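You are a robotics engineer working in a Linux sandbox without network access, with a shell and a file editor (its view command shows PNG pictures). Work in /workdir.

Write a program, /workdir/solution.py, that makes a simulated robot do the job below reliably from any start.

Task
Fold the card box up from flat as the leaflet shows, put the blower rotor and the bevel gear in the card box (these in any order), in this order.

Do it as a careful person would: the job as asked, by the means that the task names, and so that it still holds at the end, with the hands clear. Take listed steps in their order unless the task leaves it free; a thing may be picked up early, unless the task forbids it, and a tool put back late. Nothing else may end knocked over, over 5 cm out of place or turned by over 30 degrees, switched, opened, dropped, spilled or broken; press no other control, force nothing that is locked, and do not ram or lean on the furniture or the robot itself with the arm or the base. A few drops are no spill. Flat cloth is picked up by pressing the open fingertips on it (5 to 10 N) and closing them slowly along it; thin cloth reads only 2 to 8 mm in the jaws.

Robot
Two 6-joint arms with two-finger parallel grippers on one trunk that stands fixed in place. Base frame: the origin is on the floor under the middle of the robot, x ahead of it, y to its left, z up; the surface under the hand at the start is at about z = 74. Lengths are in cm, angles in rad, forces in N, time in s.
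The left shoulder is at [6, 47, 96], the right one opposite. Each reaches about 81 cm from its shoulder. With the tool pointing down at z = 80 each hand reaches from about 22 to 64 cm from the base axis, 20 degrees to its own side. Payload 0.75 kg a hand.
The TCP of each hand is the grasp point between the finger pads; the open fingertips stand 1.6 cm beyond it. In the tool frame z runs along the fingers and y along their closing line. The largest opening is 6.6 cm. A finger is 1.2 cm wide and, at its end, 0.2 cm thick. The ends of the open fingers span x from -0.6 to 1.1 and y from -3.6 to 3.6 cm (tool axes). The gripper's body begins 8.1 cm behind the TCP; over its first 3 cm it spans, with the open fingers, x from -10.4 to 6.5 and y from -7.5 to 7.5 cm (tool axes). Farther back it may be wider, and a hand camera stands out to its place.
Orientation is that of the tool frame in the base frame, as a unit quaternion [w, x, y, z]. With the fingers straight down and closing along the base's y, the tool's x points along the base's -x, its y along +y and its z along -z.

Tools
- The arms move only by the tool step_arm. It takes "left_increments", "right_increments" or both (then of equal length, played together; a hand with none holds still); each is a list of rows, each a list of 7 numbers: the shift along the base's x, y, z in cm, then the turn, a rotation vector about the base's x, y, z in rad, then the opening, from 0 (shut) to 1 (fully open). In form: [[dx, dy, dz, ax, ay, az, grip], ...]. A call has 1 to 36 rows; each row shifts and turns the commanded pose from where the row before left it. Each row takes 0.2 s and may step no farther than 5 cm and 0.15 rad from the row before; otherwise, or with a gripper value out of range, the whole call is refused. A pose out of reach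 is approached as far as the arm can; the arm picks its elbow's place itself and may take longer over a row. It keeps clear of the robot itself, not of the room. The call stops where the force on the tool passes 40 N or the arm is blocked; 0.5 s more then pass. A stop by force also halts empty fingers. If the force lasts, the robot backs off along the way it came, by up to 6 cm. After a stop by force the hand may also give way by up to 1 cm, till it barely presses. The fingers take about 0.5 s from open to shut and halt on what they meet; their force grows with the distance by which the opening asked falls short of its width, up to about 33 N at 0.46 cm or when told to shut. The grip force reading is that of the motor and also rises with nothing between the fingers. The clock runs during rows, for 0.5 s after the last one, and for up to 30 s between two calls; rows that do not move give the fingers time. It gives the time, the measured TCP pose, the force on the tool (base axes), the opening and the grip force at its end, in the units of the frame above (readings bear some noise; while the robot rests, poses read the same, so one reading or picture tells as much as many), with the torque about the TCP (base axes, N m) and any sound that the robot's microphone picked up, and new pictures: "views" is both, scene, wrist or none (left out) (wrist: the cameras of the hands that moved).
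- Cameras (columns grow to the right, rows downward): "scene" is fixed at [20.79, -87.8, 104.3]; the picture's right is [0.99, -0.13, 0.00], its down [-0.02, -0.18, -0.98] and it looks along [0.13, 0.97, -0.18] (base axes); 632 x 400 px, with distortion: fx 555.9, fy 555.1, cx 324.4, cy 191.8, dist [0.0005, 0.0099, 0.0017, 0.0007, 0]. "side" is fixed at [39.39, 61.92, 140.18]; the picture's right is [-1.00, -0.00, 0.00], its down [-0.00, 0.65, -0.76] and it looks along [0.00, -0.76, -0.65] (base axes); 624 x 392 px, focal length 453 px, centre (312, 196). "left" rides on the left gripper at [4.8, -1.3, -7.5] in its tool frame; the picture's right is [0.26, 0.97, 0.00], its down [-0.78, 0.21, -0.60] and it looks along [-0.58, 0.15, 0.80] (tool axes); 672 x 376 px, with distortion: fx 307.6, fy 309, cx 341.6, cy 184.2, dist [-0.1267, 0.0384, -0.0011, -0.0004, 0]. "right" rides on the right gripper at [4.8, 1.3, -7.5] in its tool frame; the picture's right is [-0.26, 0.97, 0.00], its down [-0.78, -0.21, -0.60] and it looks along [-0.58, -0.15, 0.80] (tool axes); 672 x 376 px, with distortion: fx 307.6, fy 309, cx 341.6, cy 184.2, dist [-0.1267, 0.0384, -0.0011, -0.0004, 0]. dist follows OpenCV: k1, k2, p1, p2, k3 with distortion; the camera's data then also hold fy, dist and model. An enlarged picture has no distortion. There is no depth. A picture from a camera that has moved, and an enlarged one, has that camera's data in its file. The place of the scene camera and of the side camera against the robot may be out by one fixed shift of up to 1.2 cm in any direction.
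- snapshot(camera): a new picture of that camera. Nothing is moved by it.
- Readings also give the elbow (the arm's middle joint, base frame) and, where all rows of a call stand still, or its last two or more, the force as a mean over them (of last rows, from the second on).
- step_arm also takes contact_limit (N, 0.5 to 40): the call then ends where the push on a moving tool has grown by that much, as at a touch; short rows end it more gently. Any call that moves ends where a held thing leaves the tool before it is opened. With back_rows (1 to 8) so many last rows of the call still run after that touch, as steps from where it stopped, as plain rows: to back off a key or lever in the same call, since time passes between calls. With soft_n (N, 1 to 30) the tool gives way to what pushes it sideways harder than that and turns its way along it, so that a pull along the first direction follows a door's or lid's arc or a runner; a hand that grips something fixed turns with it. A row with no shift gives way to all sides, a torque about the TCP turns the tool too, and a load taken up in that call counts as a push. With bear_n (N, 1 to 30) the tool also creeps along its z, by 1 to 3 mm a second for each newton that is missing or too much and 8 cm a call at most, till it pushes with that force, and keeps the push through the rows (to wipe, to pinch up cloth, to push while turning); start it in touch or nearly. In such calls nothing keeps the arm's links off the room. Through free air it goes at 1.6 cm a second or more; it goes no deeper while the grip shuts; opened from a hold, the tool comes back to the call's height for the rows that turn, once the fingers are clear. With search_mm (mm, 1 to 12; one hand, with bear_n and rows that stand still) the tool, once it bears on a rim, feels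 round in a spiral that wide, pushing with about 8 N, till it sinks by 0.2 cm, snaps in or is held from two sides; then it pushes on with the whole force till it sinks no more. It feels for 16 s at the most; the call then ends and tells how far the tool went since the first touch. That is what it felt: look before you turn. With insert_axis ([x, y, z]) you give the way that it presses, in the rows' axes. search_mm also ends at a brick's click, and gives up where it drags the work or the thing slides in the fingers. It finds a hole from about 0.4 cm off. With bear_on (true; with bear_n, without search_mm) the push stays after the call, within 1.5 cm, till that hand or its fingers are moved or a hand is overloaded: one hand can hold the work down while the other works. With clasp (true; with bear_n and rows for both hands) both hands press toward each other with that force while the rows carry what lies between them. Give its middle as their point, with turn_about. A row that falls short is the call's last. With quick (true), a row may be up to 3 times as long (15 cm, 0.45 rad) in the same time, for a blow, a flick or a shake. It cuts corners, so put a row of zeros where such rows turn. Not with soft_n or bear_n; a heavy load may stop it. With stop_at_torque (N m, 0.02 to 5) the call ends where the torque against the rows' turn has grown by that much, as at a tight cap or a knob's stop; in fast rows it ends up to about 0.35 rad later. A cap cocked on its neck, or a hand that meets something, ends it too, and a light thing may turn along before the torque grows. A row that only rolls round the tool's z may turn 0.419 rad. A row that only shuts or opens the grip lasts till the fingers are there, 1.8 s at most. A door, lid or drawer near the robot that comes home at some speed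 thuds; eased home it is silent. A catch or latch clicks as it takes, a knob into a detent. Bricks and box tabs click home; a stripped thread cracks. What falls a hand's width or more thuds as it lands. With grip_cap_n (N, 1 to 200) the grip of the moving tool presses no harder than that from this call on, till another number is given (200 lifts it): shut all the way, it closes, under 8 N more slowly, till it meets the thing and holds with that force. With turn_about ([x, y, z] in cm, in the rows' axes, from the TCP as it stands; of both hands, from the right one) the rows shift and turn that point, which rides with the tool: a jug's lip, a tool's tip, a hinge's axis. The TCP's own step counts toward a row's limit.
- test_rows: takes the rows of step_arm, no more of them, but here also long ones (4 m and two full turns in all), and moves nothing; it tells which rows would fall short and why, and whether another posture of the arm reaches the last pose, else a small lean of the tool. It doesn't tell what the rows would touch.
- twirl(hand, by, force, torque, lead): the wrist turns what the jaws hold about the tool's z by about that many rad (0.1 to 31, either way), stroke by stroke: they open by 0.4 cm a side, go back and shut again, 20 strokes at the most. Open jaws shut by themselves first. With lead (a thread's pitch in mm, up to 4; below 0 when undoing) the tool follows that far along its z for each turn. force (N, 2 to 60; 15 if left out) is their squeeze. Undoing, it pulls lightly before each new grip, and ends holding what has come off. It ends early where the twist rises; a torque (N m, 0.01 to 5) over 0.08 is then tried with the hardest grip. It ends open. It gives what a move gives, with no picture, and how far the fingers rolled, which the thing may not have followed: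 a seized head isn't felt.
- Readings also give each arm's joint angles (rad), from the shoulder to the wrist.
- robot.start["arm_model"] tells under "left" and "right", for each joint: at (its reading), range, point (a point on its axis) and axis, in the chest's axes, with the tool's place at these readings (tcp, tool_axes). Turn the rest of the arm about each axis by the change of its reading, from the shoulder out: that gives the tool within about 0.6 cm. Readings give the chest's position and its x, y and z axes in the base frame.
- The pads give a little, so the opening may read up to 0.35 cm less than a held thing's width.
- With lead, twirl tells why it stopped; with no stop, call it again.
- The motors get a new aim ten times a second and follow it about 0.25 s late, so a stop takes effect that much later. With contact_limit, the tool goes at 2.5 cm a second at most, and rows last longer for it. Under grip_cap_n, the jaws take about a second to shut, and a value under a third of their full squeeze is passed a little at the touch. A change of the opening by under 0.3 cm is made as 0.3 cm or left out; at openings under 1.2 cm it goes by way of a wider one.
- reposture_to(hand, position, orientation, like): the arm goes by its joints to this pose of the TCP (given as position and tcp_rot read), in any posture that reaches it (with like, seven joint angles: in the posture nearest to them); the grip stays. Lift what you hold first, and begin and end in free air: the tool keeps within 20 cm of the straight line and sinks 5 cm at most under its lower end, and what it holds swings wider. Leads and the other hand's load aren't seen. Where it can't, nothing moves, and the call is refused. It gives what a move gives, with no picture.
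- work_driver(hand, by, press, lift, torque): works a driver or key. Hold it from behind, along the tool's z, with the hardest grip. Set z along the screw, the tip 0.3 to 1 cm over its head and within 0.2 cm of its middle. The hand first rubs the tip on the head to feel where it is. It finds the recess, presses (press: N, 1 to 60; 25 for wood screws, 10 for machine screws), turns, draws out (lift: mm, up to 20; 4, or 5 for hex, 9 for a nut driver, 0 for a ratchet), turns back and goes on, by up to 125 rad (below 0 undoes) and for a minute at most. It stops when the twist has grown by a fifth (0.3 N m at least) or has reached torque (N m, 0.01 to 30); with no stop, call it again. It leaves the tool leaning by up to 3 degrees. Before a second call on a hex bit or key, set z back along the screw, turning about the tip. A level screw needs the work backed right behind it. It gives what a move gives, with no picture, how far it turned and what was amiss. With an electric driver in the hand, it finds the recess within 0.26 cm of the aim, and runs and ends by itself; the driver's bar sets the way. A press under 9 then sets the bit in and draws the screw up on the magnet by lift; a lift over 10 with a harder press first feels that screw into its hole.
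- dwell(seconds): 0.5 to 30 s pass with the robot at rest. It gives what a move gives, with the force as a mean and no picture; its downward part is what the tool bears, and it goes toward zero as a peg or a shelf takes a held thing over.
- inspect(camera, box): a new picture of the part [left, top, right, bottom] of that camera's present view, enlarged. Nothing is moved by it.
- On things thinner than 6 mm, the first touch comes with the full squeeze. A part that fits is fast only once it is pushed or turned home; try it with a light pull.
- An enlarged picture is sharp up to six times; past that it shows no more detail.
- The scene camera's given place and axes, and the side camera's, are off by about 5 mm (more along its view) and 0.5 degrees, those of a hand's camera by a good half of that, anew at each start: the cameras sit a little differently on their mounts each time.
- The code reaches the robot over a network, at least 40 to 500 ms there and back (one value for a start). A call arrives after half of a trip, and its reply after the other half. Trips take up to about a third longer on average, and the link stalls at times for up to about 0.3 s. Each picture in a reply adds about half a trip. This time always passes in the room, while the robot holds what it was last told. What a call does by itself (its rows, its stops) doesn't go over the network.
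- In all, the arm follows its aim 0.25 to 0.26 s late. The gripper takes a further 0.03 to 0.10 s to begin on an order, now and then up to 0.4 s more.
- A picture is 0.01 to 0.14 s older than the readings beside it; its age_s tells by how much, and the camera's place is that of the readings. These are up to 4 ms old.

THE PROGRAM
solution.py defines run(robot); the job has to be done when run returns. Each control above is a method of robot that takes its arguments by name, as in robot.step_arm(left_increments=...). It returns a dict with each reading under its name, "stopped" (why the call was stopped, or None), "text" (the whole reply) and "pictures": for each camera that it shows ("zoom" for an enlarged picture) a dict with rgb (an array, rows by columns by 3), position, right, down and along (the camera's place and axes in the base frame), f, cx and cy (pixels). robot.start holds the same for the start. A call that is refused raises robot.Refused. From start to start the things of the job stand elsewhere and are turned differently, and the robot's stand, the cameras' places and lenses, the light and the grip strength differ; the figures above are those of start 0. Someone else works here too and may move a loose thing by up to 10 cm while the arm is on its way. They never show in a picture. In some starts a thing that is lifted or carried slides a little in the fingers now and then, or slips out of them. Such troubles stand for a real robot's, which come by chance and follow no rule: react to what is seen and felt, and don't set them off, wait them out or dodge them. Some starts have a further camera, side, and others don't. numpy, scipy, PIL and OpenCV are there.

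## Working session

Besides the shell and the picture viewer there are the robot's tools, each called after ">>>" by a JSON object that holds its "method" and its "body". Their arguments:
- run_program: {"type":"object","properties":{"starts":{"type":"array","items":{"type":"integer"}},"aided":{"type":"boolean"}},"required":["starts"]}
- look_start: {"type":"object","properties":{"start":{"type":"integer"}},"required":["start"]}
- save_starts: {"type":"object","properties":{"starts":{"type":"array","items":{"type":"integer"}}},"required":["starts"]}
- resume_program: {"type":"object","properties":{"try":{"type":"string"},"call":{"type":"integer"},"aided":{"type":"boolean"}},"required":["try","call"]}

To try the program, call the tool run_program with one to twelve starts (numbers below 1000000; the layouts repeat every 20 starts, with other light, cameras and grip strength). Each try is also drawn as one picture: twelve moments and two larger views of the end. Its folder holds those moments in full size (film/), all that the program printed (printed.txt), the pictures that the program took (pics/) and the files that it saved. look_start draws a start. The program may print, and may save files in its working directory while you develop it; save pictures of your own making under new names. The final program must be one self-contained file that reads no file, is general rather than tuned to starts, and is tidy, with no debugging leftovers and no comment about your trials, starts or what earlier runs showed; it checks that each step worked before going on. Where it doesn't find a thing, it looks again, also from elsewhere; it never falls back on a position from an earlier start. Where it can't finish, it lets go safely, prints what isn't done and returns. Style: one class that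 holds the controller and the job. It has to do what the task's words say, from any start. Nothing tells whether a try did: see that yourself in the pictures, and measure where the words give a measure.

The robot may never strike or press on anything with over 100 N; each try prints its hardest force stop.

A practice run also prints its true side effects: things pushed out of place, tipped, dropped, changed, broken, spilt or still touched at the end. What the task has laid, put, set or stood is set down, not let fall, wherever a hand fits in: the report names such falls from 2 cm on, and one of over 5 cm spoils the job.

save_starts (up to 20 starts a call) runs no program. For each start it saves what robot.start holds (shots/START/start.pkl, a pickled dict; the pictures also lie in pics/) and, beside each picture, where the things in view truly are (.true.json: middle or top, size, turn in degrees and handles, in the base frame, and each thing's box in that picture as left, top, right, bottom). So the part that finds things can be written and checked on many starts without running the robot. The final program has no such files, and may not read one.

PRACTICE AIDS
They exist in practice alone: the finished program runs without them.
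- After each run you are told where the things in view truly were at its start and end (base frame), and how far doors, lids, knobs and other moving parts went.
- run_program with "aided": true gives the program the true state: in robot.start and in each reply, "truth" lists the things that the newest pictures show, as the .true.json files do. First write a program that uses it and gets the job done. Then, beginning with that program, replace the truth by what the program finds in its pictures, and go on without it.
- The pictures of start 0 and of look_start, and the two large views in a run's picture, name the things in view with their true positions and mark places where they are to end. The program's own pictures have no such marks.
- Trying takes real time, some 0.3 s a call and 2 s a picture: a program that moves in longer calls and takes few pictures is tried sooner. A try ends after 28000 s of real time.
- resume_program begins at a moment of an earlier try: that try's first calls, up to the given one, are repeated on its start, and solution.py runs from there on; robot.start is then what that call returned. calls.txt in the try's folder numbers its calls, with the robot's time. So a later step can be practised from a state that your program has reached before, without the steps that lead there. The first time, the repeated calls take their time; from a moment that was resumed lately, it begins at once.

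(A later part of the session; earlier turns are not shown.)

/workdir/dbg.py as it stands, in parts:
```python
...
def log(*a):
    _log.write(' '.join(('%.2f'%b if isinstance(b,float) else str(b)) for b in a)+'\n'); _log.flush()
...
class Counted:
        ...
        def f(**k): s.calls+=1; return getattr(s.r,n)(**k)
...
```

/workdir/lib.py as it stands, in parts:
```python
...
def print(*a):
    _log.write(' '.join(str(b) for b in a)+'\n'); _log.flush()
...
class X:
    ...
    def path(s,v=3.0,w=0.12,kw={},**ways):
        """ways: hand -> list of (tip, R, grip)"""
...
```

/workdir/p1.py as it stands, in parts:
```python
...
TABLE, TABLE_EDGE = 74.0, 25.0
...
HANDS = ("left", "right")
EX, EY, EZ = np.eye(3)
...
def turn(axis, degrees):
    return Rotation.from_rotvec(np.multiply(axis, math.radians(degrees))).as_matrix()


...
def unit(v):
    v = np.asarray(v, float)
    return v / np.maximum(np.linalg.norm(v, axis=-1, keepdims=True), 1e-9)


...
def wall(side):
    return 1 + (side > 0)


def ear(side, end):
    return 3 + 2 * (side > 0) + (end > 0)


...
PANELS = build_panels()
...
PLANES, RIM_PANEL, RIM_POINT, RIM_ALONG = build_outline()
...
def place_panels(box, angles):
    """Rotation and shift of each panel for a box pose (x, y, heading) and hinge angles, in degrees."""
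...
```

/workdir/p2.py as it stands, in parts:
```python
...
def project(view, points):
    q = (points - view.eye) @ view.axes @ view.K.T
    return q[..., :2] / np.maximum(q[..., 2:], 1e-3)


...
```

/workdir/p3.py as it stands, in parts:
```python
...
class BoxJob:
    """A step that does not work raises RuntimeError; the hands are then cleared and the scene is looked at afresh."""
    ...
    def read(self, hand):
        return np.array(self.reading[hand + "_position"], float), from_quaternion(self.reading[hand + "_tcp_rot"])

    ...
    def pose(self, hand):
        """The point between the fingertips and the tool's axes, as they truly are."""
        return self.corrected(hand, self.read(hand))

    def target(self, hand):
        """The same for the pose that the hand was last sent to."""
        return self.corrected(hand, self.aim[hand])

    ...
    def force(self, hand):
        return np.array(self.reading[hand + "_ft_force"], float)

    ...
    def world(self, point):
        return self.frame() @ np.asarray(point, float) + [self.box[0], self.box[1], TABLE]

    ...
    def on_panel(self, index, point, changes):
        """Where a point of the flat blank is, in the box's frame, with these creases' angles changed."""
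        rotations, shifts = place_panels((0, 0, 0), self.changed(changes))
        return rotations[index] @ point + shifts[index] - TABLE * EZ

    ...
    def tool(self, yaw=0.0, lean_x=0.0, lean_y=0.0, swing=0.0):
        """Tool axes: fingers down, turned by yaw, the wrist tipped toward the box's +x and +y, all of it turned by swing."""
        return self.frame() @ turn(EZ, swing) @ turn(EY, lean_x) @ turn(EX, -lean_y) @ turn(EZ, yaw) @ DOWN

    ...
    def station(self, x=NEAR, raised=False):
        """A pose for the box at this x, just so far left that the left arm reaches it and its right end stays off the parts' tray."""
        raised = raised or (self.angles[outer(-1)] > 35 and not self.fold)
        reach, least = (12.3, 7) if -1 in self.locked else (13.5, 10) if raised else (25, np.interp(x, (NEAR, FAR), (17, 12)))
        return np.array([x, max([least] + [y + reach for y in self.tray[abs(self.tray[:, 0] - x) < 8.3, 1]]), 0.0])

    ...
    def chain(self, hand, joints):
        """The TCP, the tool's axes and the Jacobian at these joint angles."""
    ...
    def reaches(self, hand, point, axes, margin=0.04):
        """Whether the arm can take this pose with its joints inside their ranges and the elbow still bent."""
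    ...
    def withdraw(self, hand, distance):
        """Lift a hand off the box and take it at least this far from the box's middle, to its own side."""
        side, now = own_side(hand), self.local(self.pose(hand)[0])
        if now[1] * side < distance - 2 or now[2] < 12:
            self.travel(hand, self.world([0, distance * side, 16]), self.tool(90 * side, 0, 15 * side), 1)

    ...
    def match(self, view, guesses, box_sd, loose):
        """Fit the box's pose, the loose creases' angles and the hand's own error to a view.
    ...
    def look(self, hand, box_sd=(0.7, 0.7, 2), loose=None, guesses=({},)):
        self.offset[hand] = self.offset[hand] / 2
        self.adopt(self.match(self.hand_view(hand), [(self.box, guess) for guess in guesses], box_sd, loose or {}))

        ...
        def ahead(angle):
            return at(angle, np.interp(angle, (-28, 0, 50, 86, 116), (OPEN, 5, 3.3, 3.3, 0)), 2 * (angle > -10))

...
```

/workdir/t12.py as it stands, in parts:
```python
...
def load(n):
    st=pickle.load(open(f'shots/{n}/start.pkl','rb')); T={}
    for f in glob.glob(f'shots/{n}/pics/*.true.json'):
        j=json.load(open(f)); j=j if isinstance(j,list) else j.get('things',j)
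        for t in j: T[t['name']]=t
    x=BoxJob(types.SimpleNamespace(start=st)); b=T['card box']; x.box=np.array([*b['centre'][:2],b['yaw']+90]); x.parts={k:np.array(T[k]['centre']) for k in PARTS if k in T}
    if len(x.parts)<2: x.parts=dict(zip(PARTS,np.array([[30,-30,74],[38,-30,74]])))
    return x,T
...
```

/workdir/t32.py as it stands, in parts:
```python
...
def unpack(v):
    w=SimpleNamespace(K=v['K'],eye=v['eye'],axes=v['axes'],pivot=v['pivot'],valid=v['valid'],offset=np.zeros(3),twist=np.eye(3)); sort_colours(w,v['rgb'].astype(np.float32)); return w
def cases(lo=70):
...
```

```bash
cd /workdir && cat > t33.py <<'P'
from t12 import *
x,T=load(1)
np.set_printoptions(precision=3)
for e in (0.03,.06,.1,.15,.2,.25,.3,.4,.5,.6,.8):
    j=np.array([0,0.9,e,0,0,0]); p,a,J=x.chain('left',j); m=x.robot.start['arm_model']['left']
    w=p-a[:,2]*np.linalg.norm(np.array(m['tcp'])-m['point'][5])
    print(e,round(np.linalg.det(J)),)
for h in HANDS:
    p,a,J=x.chain(h,np.array([0.6,0.1,1.55,0,1.5,0.6])); print(p,Rotation.from_matrix(a).as_quat())
P
python3 t33.py; sed -n '/STEP 16/,/STEP 21/p' runs/095_start61/log.txt | cut -c1-200; grep -A14 "STEP.*fold_ear 1 -1" runs/093_start41/log.txt | cut -c1-200
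```

```text
0.03 -1
0.06 -1
0.1 -1
0.15 0
0.2 0
0.25 0
0.3 1
0.4 1
0.5 2
0.6 2
0.8 4
[ 37.911  25.165 102.898] [-0.     1.     0.002 -0.003]
[ 37.893 -25.177 102.903] [ 0.001  1.    -0.002 -0.003]
STEP 16 fold_ear -1 -1 call 257 t455 | F78 B79 rf-14 lf82 rb-1 lb70 box[39.9 18.7 -2. ] t0
  # ['stops so far: 2, the hardest at 41 N', 'stopped in row 3 (right hand): the force on the tool passed its limit at 40 N (the readings are from after the stop); the commanded pose is now the measur
    ~l n4 d[ 0.2 -3.1 -0.5] max0.8 F[-6.  7. 14.] push[ 0. -2. -0.] at[ 1.7 10.6  2.4]
    ~l n4 d[ 2.8 -2.7  0.3] max0.9 F[-4.  4.  1.] push[ 1. -1. -0.] at[4.4 7.4 2.5]
    ~l n5 d[-1.7  5.7 -0.3] max1.7 F[-4.  1.  2.] push[0. 0. 0.] at[ 2.4 12.7  2.2]
    ~l n9 d[ 0.4 -4.9 15. ] max3.3 F[-6.  3. -1.] push[0. 0. 0.] at[ 3.   8.2 17.1]
    ~r n17 d[ 1.1 -9.7 23.3] max4.0 F[ 5.  8. -1.] push[0. 0. 0.] at[ 1.1 -9.   0.4]
FAILED RuntimeError('a move was stopped') ['fold_ear:1028', 'pinch_wall:889', 'withdraw:694', 'travel:688', 'move:651'] F78 B79 rf-14 lf82 rb-1 lb70 box[40.  19.1 -2. ] t0
 pic 46
STEP 17 survey  call 259 t457 | F78 B79 rf-14 lf82 rb-1 lb70 box[40.  19.1 -2. ] t0
 look47 l 23+90/148 614+54/12 box [ 0.3  1.1 -0.3] dz -0.30 w [-4.9  3.2  1.2] F76 B71 rf-10 lf81 lb69
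 look48 l 20+68/163 615+61/20 box [0.6 0.3 1.2] dz -0.28 w [-4.8  3.5  1.2] F74 B72 rf-10 lf82 lb74
 look49 r 171+14/30 box [0.6 0.3 1.2] dz 0.10 w [ 4.5  0.7 -3.1] F74 B72 rf-10 lf82 lb74
 look50 r 216+2/20 box [0.6 0.3 1.2] dz 0.13 w [ 3.2  0.2 -3.5] F74 B72 rf-10 lf82 lb74
 part blower rotor 0.78 [27.12 -7.86 74.  ] [25.9, -8.0, 75.7]
 part bevel gear 0.81 [ 29.87 -15.49  74.  ] [30.0, -14.9, 75.6]
STEP 18 fold_ear -1 -1 call 266 t469 | F78 B70 rf-14 lf82 rb-1 lb70 box[38.5 18.8 -3. ] t0
 axes left (90, 1, 18)
 look51 l 10+85/121 box [-0.3  0.3 -1.9] dz 0.02 w [-5.   2.1  1.3] F76 B73 rf-10 lf82 lb74
 pinched t481 l [6.9 3.2 3.3] F [-5.  1.  3.] op 0.2/29 | F78 B90 rf-14 lf82 rb-1 lb70 box[39.1 18.6 -2. ] t0
 carried t484 l [6.9 2.8 3.4] F [ 5. -3.  3.] op 0.2/29 | F78 B91 rf-14 lf82 rb-1 lb70 box[38.9 21.4  3. ] t0
 look52 r 14+111/97 box [-0.4  0.3 -1.5] dz 0.29 w [ 2.6  2.3 -3.4] F77 B85 rf-12 lf82 lb74
 axes right (-70, 12, -32, -20)
   m[0.7 -0.2 0.2] [-6 -7 2] [-3.6 -15.1 2.9] H[-0.1 -0.3 0.1] [4 -1 4] [6.0 3.4 3.4] F81 B91 rf21 lf82 rb-1 lb70 box[38.8 21.4  3. ] t0
   m[0.3 0.3 0.5] [-5 -8 1] [-1.8 -12.6 3.0] H[-0.1 -0.3 0.1] [3 -0 4] [6.0 3.4 3.4] F81 B91 rf67 lf82 rb-1 lb70 box[38.8 21.4  3. ] t0
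   m[-0.0 0.5 0.4] [-6 -9 2] [-1.8 -9.4 2.8] H[-0.1 -0.3 0.1] [2 -2 4] [6.0 3.4 3.4] F81 B91 rf110 lf82 rb-1 lb70 box[38.8 21.4  3. ] t0
   m[-0.7 0.7 0.3] [-6 -12 3] [-4.8 -6.4 2.6] H[-0.1 -0.3 0.1] [2 -1 4] [6.0 3.4 3.4] F78 B91 rf150 lf82 rb-1 lb70 box[38.8 21.4  3. ] t0
 look53 r 13+110/101 21+117/91 52+120/94 box [-0.4  0.4 -1.3] dz 0.29 w [ 2.6  2.6 -3.4] F77 B85 rf86 lf82 lb74
STEP 19 fold_ear 1 -1 call 284 t517 | F78 B91 rf89 lf82 rb-1 lb70 box[38.7 21.5  3. ] t0
 carried t522 l [6.8 3.  3.5] F [ 7. -2.  4.] op 0.2/29 | F78 B92 rf89 lf82 rb-1 lb70 box[32.3 24.2  2. ] t0
 look54 r 12+103/123 box [-0.3  0.6 -1.1] dz 0.10 w [ 2.9  3.1 -3.4] F76 B89 rf91 lf82 lb74
 unreachable right [array([  2.6 , -10.65,   2.36]), array([ 4.4 , -6.48,  2.17])] (-90, -12, -12, 0) [32.01 24.81  0.9 ]
FAILED RuntimeError('the work lies out of reach') ['fold_ear:1045', 'first_reachable:596'] F78 B92 rf89 lf82 rb-1 lb70 box[32.3 24.2  2. ] t0
 pic 55
STEP 20 survey  call 289 t524 | F78 B92 rf89 lf82 rb-1 lb70 box[32.3 24.2  2. ] t0
 look56 l 21+97/144 222+149/39 box [ 0.9  0.7 -0.1] dz -0.09 w [-5.7  2.3  1.3] F75 B82 rf91 lf81 lb72
 look57 l 24+86/190 23+107/186 box [0.7 0.2 1.9] dz -0.10 w [-4.1  2.8  1.3] F74 B83 rf91 lf82 lb74
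 look58 r 64+58/32 box [0.7 0.2 1.9] dz 0.09 w [ 3.   0.3 -3.6] F74 B83 rf91 lf82 lb74
 look59 r 143+-1/5 box [0.7 0.2 1.9] dz 0.14 w [ 3.9  0.5 -3.8] F74 B83 rf91 lf82 lb74
 part blower rotor 0.95 [25.52 -7.8  74.  ] [25.9, -8.0, 75.7]
 part bevel gear 0.82 [ 29.3  -14.74  74.  ] [30.0, -14.9, 75.6]
STEP 21 fold_ear 1 -1 call 296 t535 | F78 B84 rf89 lf82 rb-1 lb70 box[32.2 24.2  2. ] t0
STEP 12 fold_ear 1 -1 call 195 t311 | 
 carried t315 l [6.5 3.3 3.6] F [ 5. -2.  5.] op 0.2/33 | 
 look34 r 16+96/109 box [32.  24.6  1.1] dz 0.04 w [ 2.1  2.7 -2.7] F78 B91 rf90 lf84 rb2 lb85
 axes right (-90, -12, -40, 0)
   m[-0.8 0.2 -0.6] [7 7 -4] [2.8 -15.1 1.9] H[0.3 -0.1 0.1] [3 -1 6] [5.7 3.2 3.5] 
   m[-0.2 0.0 -0.4] [7 6 -5] [1.5 -13.2 2.1] H[0.2 -0.0 0.1] [3 -2 6] [5.7 3.3 3.5] 
   m[1.2 -0.8 0.1] [-9 -22 7] [2.7 -11.0 2.6] H[0.7 1.0 0.2] [3 8 9] [6.2 4.3 3.6] 
   m[3.4 -2.0 0.2] [-13 -27 10] [7.2 -9.4 2.7] H[1.8 2.6 0.2] [5 16 7] [7.2 6.0 3.6] 
 look35 r 16+94/126 15+102/121 15+105/121 box [31.6 25.  -0.4] dz -0.10 w [ 2.   2.2 -2.7] F78 B91 rf90 lf84 rb89 lb85
STEP 13 fold_ear 1 -1 call 209 t342 | 
 carried t344 l [5.7 3.2 3.6] F [ 1. -0.  6.] op 0.2/33 | 
 look36 r 14+88/131 box [31.6 24.9 -0.5] dz -0.05 w [ 1.8  2.2 -2.7] F78 B91 rf90 lf84 rb89 lb85
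 axes right (-90, -12, -40, 0)
   m[-1.4 0.4 -0.5] [4 6 -4] [2.2 -14.8 2.0] H[-0.0 0.1 0.1] [1 1 8] [5.7 3.3 3.5] 
   m[-0.7 0.3 -0.3] [5 6 -4] [1.0 -12.9 2.3] H[-0.0 0.1 0.1] [0 2 8] [5.7 3.3 3.5] 
   m[-0.1 0.2 0.4] [-4 -10 3] [1.4 -10.0 2.9] H[-0.0 0.2 0.1] [1 1 7] [5.7 3.3 3.5] 
   m[0.5 0.1 0.6] [-6 -11 2] [4.3 -7.4 3.1] H[-0.0 0.2 0.1] [0 1 7] [5.7 3.3 3.5] 
 look37 r 15+81/117 16+95/113 17+94/114 box [31.7 24.9  0.2] dz -0.03 w [ 1.7  2.  -2.7] F78 B91 rf90 lf84 rb85 lb85
STEP 14 square_walls -1 call 222 t371 | 
 carried t373 l [5.7 3.3 3.5] F [0. 0. 7.] op 0.2/33 | 
 look38 r 14+110/88 box [31.6 24.8  0.1] dz -0.03 w [ 1.6  2.  -2.7] F78 B91 rf90 lf84 rb85 lb85
 axes right (-90, 0, -30)
   m[-0.1 0.0 0.0] [-9 -12 2] [-3.6 -7.0 4.3] H[0.0 0.2 0.1] [0 1 7] [5.8 3.4 3.5] 
STEP 15 crease_flap -1 call 229 t381 | 
```

```bash
cd /workdir && cat > t34.py <<'P'
from t12 import *
np.set_printoptions(precision=2)
class Halt(Exception): pass
def restore(run,st,k):
    d,calls,start,pics=pickle.load(open(f'runs/{run:03d}_start{st}/state_{k}.pkl','rb'))
    x=BoxJob.__new__(BoxJob); x.__dict__.update(d); x.__dict__.pop('carried',None); x.taken=None
    def step_arm(**k):
        for n,v in k.items():
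            if 'incr' in n: print(n); print(np.array(v)[:9]*[1,1,1,57,57,57,1])
        raise Halt
    x.robot=types.SimpleNamespace(start=dict(start,pictures=pics),step_arm=step_arm); return x
if __name__=='__main__':
  for a in ((93,43,7),(95,61,16),(93,42,6)):
    x=restore(*a); print(a,'F',x.force('right'),'push',x.push['right'],'sense',x.sense['right'],'ahead',x.ahead['right'],'miss',x.pose('right')[0]-x.target('right')[0])
    try: x.withdraw('right',22)
    except Halt: pass
P
python3 t34.py; grep -h -B8 "FAILED.*bend" runs/095_start54/log.txt runs/095_start61/log.txt | cut -c1-250
```

```text
(93, 43, 7) F [ 1.4  4.7 29. ] push [  0.     0.   -25.83] sense [ 0.99  1.   -0.98  1.   -1.   -1.  ] ahead [-2.12 -2.86 -3.54 -0.12  0.05  0.06] miss [-0.79 -0.19 -0.08]
right_increments
[[ 0.48  0.79  1.01  1.26 -0.82 -0.62  0.  ]
 [ 0.47  0.77  1.04  1.26 -0.8  -0.63  0.  ]
 [ 0.46  0.74  1.07  1.26 -0.79 -0.63  0.  ]
 [ 0.46  0.72  1.1   1.26 -0.78 -0.63  0.  ]
 [ 0.45  0.69  1.1   1.26 -0.77 -0.63  0.  ]
 [-0.21 -0.36  3.6   1.26  0.18 -0.24  0.  ]
 [ 0.2   0.35  3.5   1.25 -0.49 -0.    0.  ]
 [-0.07 -0.13  2.9   0.63 -0.    0.    0.  ]
 [-0.07 -0.13  2.9   0.01 -0.   -0.01  0.  ]]
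(95, 61, 16) F [ 3.1  2.4 31.4] push [  0.     0.   -31.78] sense [ 1.    1.   -1.    0.87 -0.75 -0.85] ahead [-3.73 -4.46 -5.28 -0.12  0.12  0.07] miss [-1.42 -1.88 -0.04]
right_increments
[[ 0.71  1.    0.02 -1.24 -1.33 -0.46  0.  ]
 [ 0.7   0.96  1.1   0.61 -1.28 -0.55  0.  ]
 [ 0.68  0.92  1.1   1.26 -1.26 -0.58  0.  ]
 [ 0.66  0.88  1.1   1.26 -1.26 -0.58  0.  ]
 [ 0.64  0.84  1.1   1.26 -1.26 -0.59  0.  ]
 [ 0.62  0.79  1.1   1.26 -1.26 -0.59  0.  ]
 [-0.15 -0.26  3.99  1.26 -0.72 -0.25  0.  ]
 [-0.07 -0.12  3.99  1.25 -0.    0.01  0.  ]
 [ 0.15  0.21  3.99  1.25 -0.54  0.01  0.  ]]
(93, 42, 6) F [-0.2  1.1 20. ] push [  0.     0.   -19.81] sense [-1.    1.   -0.56  0.99 -0.99 -0.99] ahead [-1.17 -2.42 -2.55 -0.09  0.04  0.04] miss [-0.14 -0.52 -0.03]
right_increments
[[ 0.46  0.78  1.04  1.26 -0.82 -0.55  0.  ]
 [ 0.45  0.76  1.06  1.26 -0.82 -0.55  0.  ]
 [ 0.44  0.73  1.09  1.26 -0.81 -0.56  0.  ]
 [ 0.44  0.71  1.1   1.26 -0.8  -0.56  0.  ]
 [-0.13 -0.24  3.71  1.26  0.05 -0.27  0.  ]
 [ 0.19  0.35  3.49  1.25 -0.47  0.    0.  ]
 [-0.07 -0.13  2.89  0.56 -0.    0.    0.  ]
 [-0.07 -0.13  2.89  0.01  0.   -0.    0.  ]
 [ 0.08 -3.11  0.02 -3.73  0.17  0.91  1.  ]]
   m[-1.2 -0.3 0.2] [9 0 -5] [3.7 -3.3 6.1] H[-1.0 -0.4 -0.1] [-10 -7 24] [-2.5 -9.3 0.3] B92 rf1 box[31.1 19.3  3. ] t0
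   m[-1.5 -0.4 0.4] [8 -2 -2] [1.7 -3.6 6.3] H[-0.9 -0.2 -0.1] [-11 -9 24] [-2.5 -9.2 0.3] B114 rf1 box[30.8 19.5  5. ] t0
  # ['stops so far: 1, the hardest at 40 N', 'stopped in row 3 (right hand): the force on the tool passed its limit at 40 N (the readings are from after the stop); the commanded pose is now the measured one']
    ~l n4 d[-3.9 -1.   1.7] max1.2 F[10. -1. -3.] push[-4. -2.  3.] at[ 7.6 -2.6  4. ] r n4 d[1.6 0.5 0.9] max0.7 F[ -8. -12.  26.] push[  2.   1. -20.] at[-3.  -8.9  0.3]
    ~l n3 d[-2.2 -0.3  1.5] max1.1 F[11. -0. -2.] push[-5. -2.  2.] at[ 5.3 -2.8  5.5] r n3 d[0.5 0.1 0.3] max0.6 F[-7. -8. 25.] push[  3.   2. -19.] at[-2.9 -8.8  0.3]
    ~l n3 d[-2.2  0.   0.6] max0.8 F[ 9.  1. -5.] push[-6. -3.  1.] at[ 3.2 -2.8  6.1] r n3 d[0.5 0.  0.2] max0.5 F[-10.  -8.  24.] push[  4.   2. -19.] at[-3.  -8.8  0.3]
    ~l n3 d[-1.9  0.3 -0.3] max0.7 F[ 8. -1. -2.] push[-6. -3. -1.] at[ 1.  -2.9  6.3] r n3 d[-0.1 -0.1 -0.2] max0.2 F[-10.  -9.  24.] push[  4.   2. -20.] at[-2.9 -8.8  0.3]
    ~l n3 d[-1.3  0.5 -1. ] max0.5 F[-1.  2.  2.] push[-5. -3. -4.] at[ 0.4 -2.9  6.1] r n3 d[-0.4 -0.1 -0.3] max0.2 F[-1. -2.  2.] push[  3.   2. -21.] at[-3.  -9.   0.2]
FAILED RuntimeError('a move was stopped') ['raise_wall:993', 'bend:977', 'move:651'] B118 rf1 box[30.5 19.6  7. ] t0
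--
 beside t123 l [ 9.9 -2.4  2. ] F [-1.  2. -3.] op 6.6/0 | B22 rf0 box[31.4 23.3  0. ] t0
   m[-0.0 -0.3 0.1] [11 -1 -4] [7.8 -2.5 3.5] H[-0.5 -1.4 -0.1] [-8 -12 34] [-1.8 -8.9 0.4] B40 rf0 box[31.4 23.3  0. ] t0
  # ['stops so far: 1, the hardest at 41 N', 'stopped in row 2 (right hand): the force on the tool passed its limit at 41 N (the readings are from after the stop); the commanded pose is now the measured one']
    ~l n2 d[-1.3  0.1 -3.8] max2.1 F[ 2. -0.  2.] push[0. 0. 0.] at[10.1 -2.6  1.8]
    ~l n1 d[0.4 0.2 1. ] max1.0 F[ 6. -3. -3.] push[0. 0. 0.] at[ 9.9 -2.5  1.7]
    ~l n1 d[ 0.4 -0.5  0.6] max0.6 F[-1.  2. -3.] push[0. 0. 0.] at[ 9.9 -2.4  2. ]
    ~l n4 d[-3.9 -0.7  1.1] max1.1 F[11. -1. -4.] push[-4. -2.  3.] at[ 7.9 -2.8  3.5] r n4 d[ 1.5 -0.1 -1. ] max1.1 F[ -8. -12.  34.] push[  3.   1. -29.] at[-1.7 -9.1  0.4]
    ~l n3 d[-2.1 -0.2  1.5] max0.9 F[-4.  4.  1.] push[-5. -2.  3.] at[ 7.2 -2.7  3.7] r n3 d[1.  0.9 1.4] max1.1 F[3. 6. 1.] push[  3.   2. -24.] at[-1.7 -8.9  0.5]
FAILED RuntimeError('a move was stopped') ['raise_wall:993', 'bend:977', 'move:651'] F1 B39 rf1 Ro1 box[30.9 23.5  1. ] t1
```

```bash
cd /workdir && cat > t35.py <<'P'
from t32 import *
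import collections
def search2(views, angles, inset=0.8, floor=True, xmin=14, w=1.5, keep=2):
    rotations, shifts = place_panels((0, 0, 0), angles)
    points = np.einsum("nij,nj->ni", rotations[RIM_PANEL], RIM_POINT) + shifts[RIM_PANEL]
    middles = np.array([r @ panel[3].mean(0) + t for r, t, panel in zip(rotations, shifts, PANELS)])
    points = (points + 0.8 * unit(middles[RIM_PANEL] - points))[::7]
    points = points - inset * np.sign(points * [1, 1, 0]) * (points[:, 2:] > TABLE + 0.6)
    grid = np.array([(x, y, 0) for x in range(xmin, 56) for y in range(-18, 42)])
    worths = [(view.card - w * view.bare) * view.valid for view in views]
    found = []
    for heading in range(-72, 73, 4):
        score = np.zeros(len(grid))
        for view, worth in zip(views, worths):
            pixels = project(view, grid[:, None] + points @ turn(EZ, heading).T)
            u, v = np.clip(pixels, 0, np.array(worth.shape[::-1]) - 1).astype(int).T
            score += worth[v, u].sum(0)
        found.append((score.max(), *grid[score.argmax(), :2], heading))
    poses = []
    for _, *pose in sorted(found, reverse=True):
        if all(abs(pose[2] - better[2]) > 14 for better in poses):
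            poses.append(pose)
    return poses[:keep]
if __name__=='__main__':
  C=[c for c in cases() if c[2][0]['angles'][2]>40]
  C=[c for i,c in enumerate(C) if c[2][0]['angles'][10]>60 or i%2==0]
  opts=[dict(inset=0),dict(inset=0.8),dict(inset=1.3),dict(inset=1.3,xmin=20)]
  res=collections.defaultdict(lambda:np.zeros((len(opts),3),int))
  for d,ns,ds in C:
    views=[unpack(q['views'][0]) for q in ds]; tb=ds[0]['truth'][0]; a=ds[0]['angles']; key=int(a[7]>60)+int(a[10]>60)
    for k,o in enumerate(opts):
        P=search2(views,a,**o); ok=[np.linalg.norm(np.array(p[:2])-tb[:2])<4 and abs(p[2]-tb[2])<15 for p in P]
        res[key][k]+=[ok[0],any(ok),1]
  for k in sorted(res): print(k,res[k].tolist())
P
time python3 t35.py
```

```text
Still running in the background as job /tmp/bash_jobs.1000/c2b0684de57e (pid 18457).
```

```bash
cd /workdir && cat > t36.py <<'P'
from t12 import *
for n in range(20):
    x,T=load(n); a,b=x.parts.values(); m,al=(a+b)/2,unit((a-b)*[1,1,0])
    x.tray=np.array([m + t * al + s * np.cross(al, EZ) for t in range(-9, 10) for s in (-4.5, 0, 4.5)])
    print(n,round(x.tray[:,1].max(),1),[round(x.station(a)[1],1) for a in (29.5,31.3,32.5,36,37.8,39)])
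x,T=load(1)
for side in (1,-1):
    for bx in ((29,30,31,32) if side>0 else (36,37,38,39)):
        out=[]
        for lean in (24,28,32,36,40):
            best=0
            for cy in np.arange(14,30,.5):
                x.box=np.array([bx,cy,0]); end=-1; index=ear(side,end)
                arc=lambda a:x.on_panel(index,[8.2*side,(10.5+4.35)*end,0],{index:a,wall(side):83-2*side})
                ax=x.tool((90-(lean-12)*(side<0))*end,-12*side,lean*end,(lean-12)*(side<0)*end)
                if all(x.reaches('right',x.world(p),ax) for p in (arc(90),arc(136)+[0.6,1,0])): best=cy
                elif best: break
            out.append(best)
        print(side,bx,out)
P
python3 t36.py
```

```text
0 -19.8 [17.0, 17.0, 17.0, 14.3, 12.9, 12.0]
1 -1.1 [23.9, 23.9, 23.9, 22.2, 19.6, 17.9]
2 -6.9 [17.3, 17.4, 17.6, 17.9, 18.0, 18.1]
3 -7.0 [18.0, 17.8, 17.8, 17.6, 17.6, 12.0]
4 -9.5 [17.0, 17.0, 17.0, 14.3, 13.6, 13.0]
5 -18.1 [17.0, 17.0, 17.0, 14.3, 12.9, 12.0]
6 -19.1 [17.0, 17.0, 17.0, 14.3, 12.9, 12.0]
7 -23.2 [17.0, 17.0, 17.0, 14.3, 12.9, 12.0]
8 -17.6 [17.0, 17.0, 17.0, 14.3, 12.9, 12.0]
9 -12.5 [17.0, 17.0, 17.0, 14.3, 12.9, 12.0]
10 -10.4 [17.0, 17.0, 17.0, 14.6, 14.2, 13.4]
11 -25.4 [17.0, 17.0, 17.0, 14.3, 12.9, 12.0]
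12 -11.4 [17.0, 17.0, 17.0, 14.3, 12.9, 12.0]
13 -1.3 [23.0, 22.7, 22.5, 21.9, 21.7, 21.4]
14 -4.5 [20.4, 20.3, 20.3, 14.3, 12.9, 12.0]
15 -5.5 [19.5, 19.5, 19.5, 19.5, 19.5, 19.5]
16 -8.9 [17.0, 17.0, 17.0, 16.1, 16.1, 16.1]
17 -19.9 [17.0, 17.0, 17.0, 14.3, 12.9, 12.0]
18 -19.0 [17.0, 17.0, 17.0, 14.3, 12.9, 12.0]
19 -10.3 [17.0, 17.0, 17.0, 14.7, 14.7, 14.7]
1 29 [23.0, 24.0, 25.0, 26.0, 26.5]
1 30 [22.5, 23.5, 24.5, 25.5, 26.0]
1 31 [22.0, 23.0, 24.0, 25.0, 25.5]
1 32 [21.5, 22.5, 23.5, 24.5, 25.0]
-1 36 [20.5, 22.5, 24.0, 25.5, 26.5]
-1 37 [20.0, 22.0, 23.5, 25.0, 26.5]
-1 38 [19.5, 21.5, 23.0, 24.5, 26.0]
-1 39 [19.0, 20.5, 22.5, 24.0, 25.5]
```

```bash
cat /tmp/bash_jobs.1000/c2b0684de57e/stdout /tmp/bash_jobs.1000/c2b0684de57e/stderr
```

```text
0 [[26, 26, 28], [28, 28, 28], [26, 26, 28], [26, 26, 28]]
1 [[7, 7, 9], [7, 8, 9], [4, 4, 9], [4, 4, 9]]
2 [[16, 20, 38], [26, 30, 38], [32, 34, 38], [32, 34, 38]]

real	10m45.927s
user	10m19.528s
sys	0m17.308s
```

```bash
cd /workdir && python3 - <<'P'
import glob,re,os,numpy as np
R=[]
for d in sorted(glob.glob('runs/*')):
    if int(d[5:8])<75 or not os.path.exists(d+'/log.txt'): continue
    L=open(d+'/log.txt').read().split('\n')
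    for i,l in enumerate(L):
        if re.match(r'STEP \d+ survey',l) and 'box[' in l:
            F=[]
            for m in L[i+1:i+6]:
                if m.startswith(('STEP','FAILED')): break
                q=re.match(r' look(\d+) l (\d+)\+(-?\d+)/(\d+).* box \[([^\]]*)\]',m)
                if q: F.append((int(q[2]),int(q[4]),np.array(q[5].split(),float),int(q[1])))
            if len(F)==2:
                b=min(F,key=lambda f:f[0]-f[1]/2); o=F[b is F[0]]
                ok=np.linalg.norm(b[2][:2])<2.5 and abs(b[2][2])<10
                R.append((b[1],b[0],ok,o[0],o[1],d[5:],b[3]))
R.sort()
print(len(R))
for r in R[:28]: print(r)
print([r for r in R[28:] if not r[2]])
P
```

```text
232
(1, 301, np.False_, 580, 14, '095_start62', 109)
(1, 306, np.False_, 597, 12, '095_start62', 100)
(1, 308, np.False_, 616, 8, '095_start62', 91)
(1, 342, np.False_, 772, 1, '095_start62', 57)
(2, 229, np.False_, 679, 15, '095_start62', 83)
(2, 248, np.False_, 662, 9, '095_start62', 71)
(2, 400, np.False_, 674, 10, '095_start63', 70)
(3, 336, np.False_, 877, 2, '095_start63', 60)
(11, 339, np.False_, 588, 11, '095_start62', 118)
(25, 1223, np.False_, 1618, 6, '087_start27', 90)
(26, 1083, np.False_, 1428, 10, '087_start27', 72)
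(51, 29, np.False_, 242, 73, '095_start62', 86)
(54, 27, np.False_, 249, 73, '095_start62', 112)
(55, 32, np.False_, 247, 77, '095_start62', 94)
(56, 28, np.False_, 252, 74, '095_start62', 103)
(58, 61, np.False_, 551, 86, '087_start27', 80)
(77, 32, np.True_, 43, 97, '083_start18', 72)
(89, 32, np.True_, 35, 47, '076_start3', 61)
(96, 32, np.True_, 87, 71, '076_start13', 56)
(105, 82, np.False_, 154, 39, '087_start27', 84)
(107, 84, np.False_, 212, 32, '087_start27', 74)
(109, 29, np.True_, 38, 77, '095_start56', 72)
(112, 29, np.True_, 39, 90, '095_start56', 58)
(115, 26, np.True_, 35, 58, '087_start27', 58)
(116, 26, np.True_, 37, 125, '076_start0', 28)
(116, 31, np.True_, 38, 42, '095_start59', 60)
(116, 34, np.True_, 32, 46, '095_start59', 74)
(119, 29, np.True_, 31, 76, '095_start63', 74)
[(187, 12, np.False_, 16, 134, '087_start26', 21)]
```

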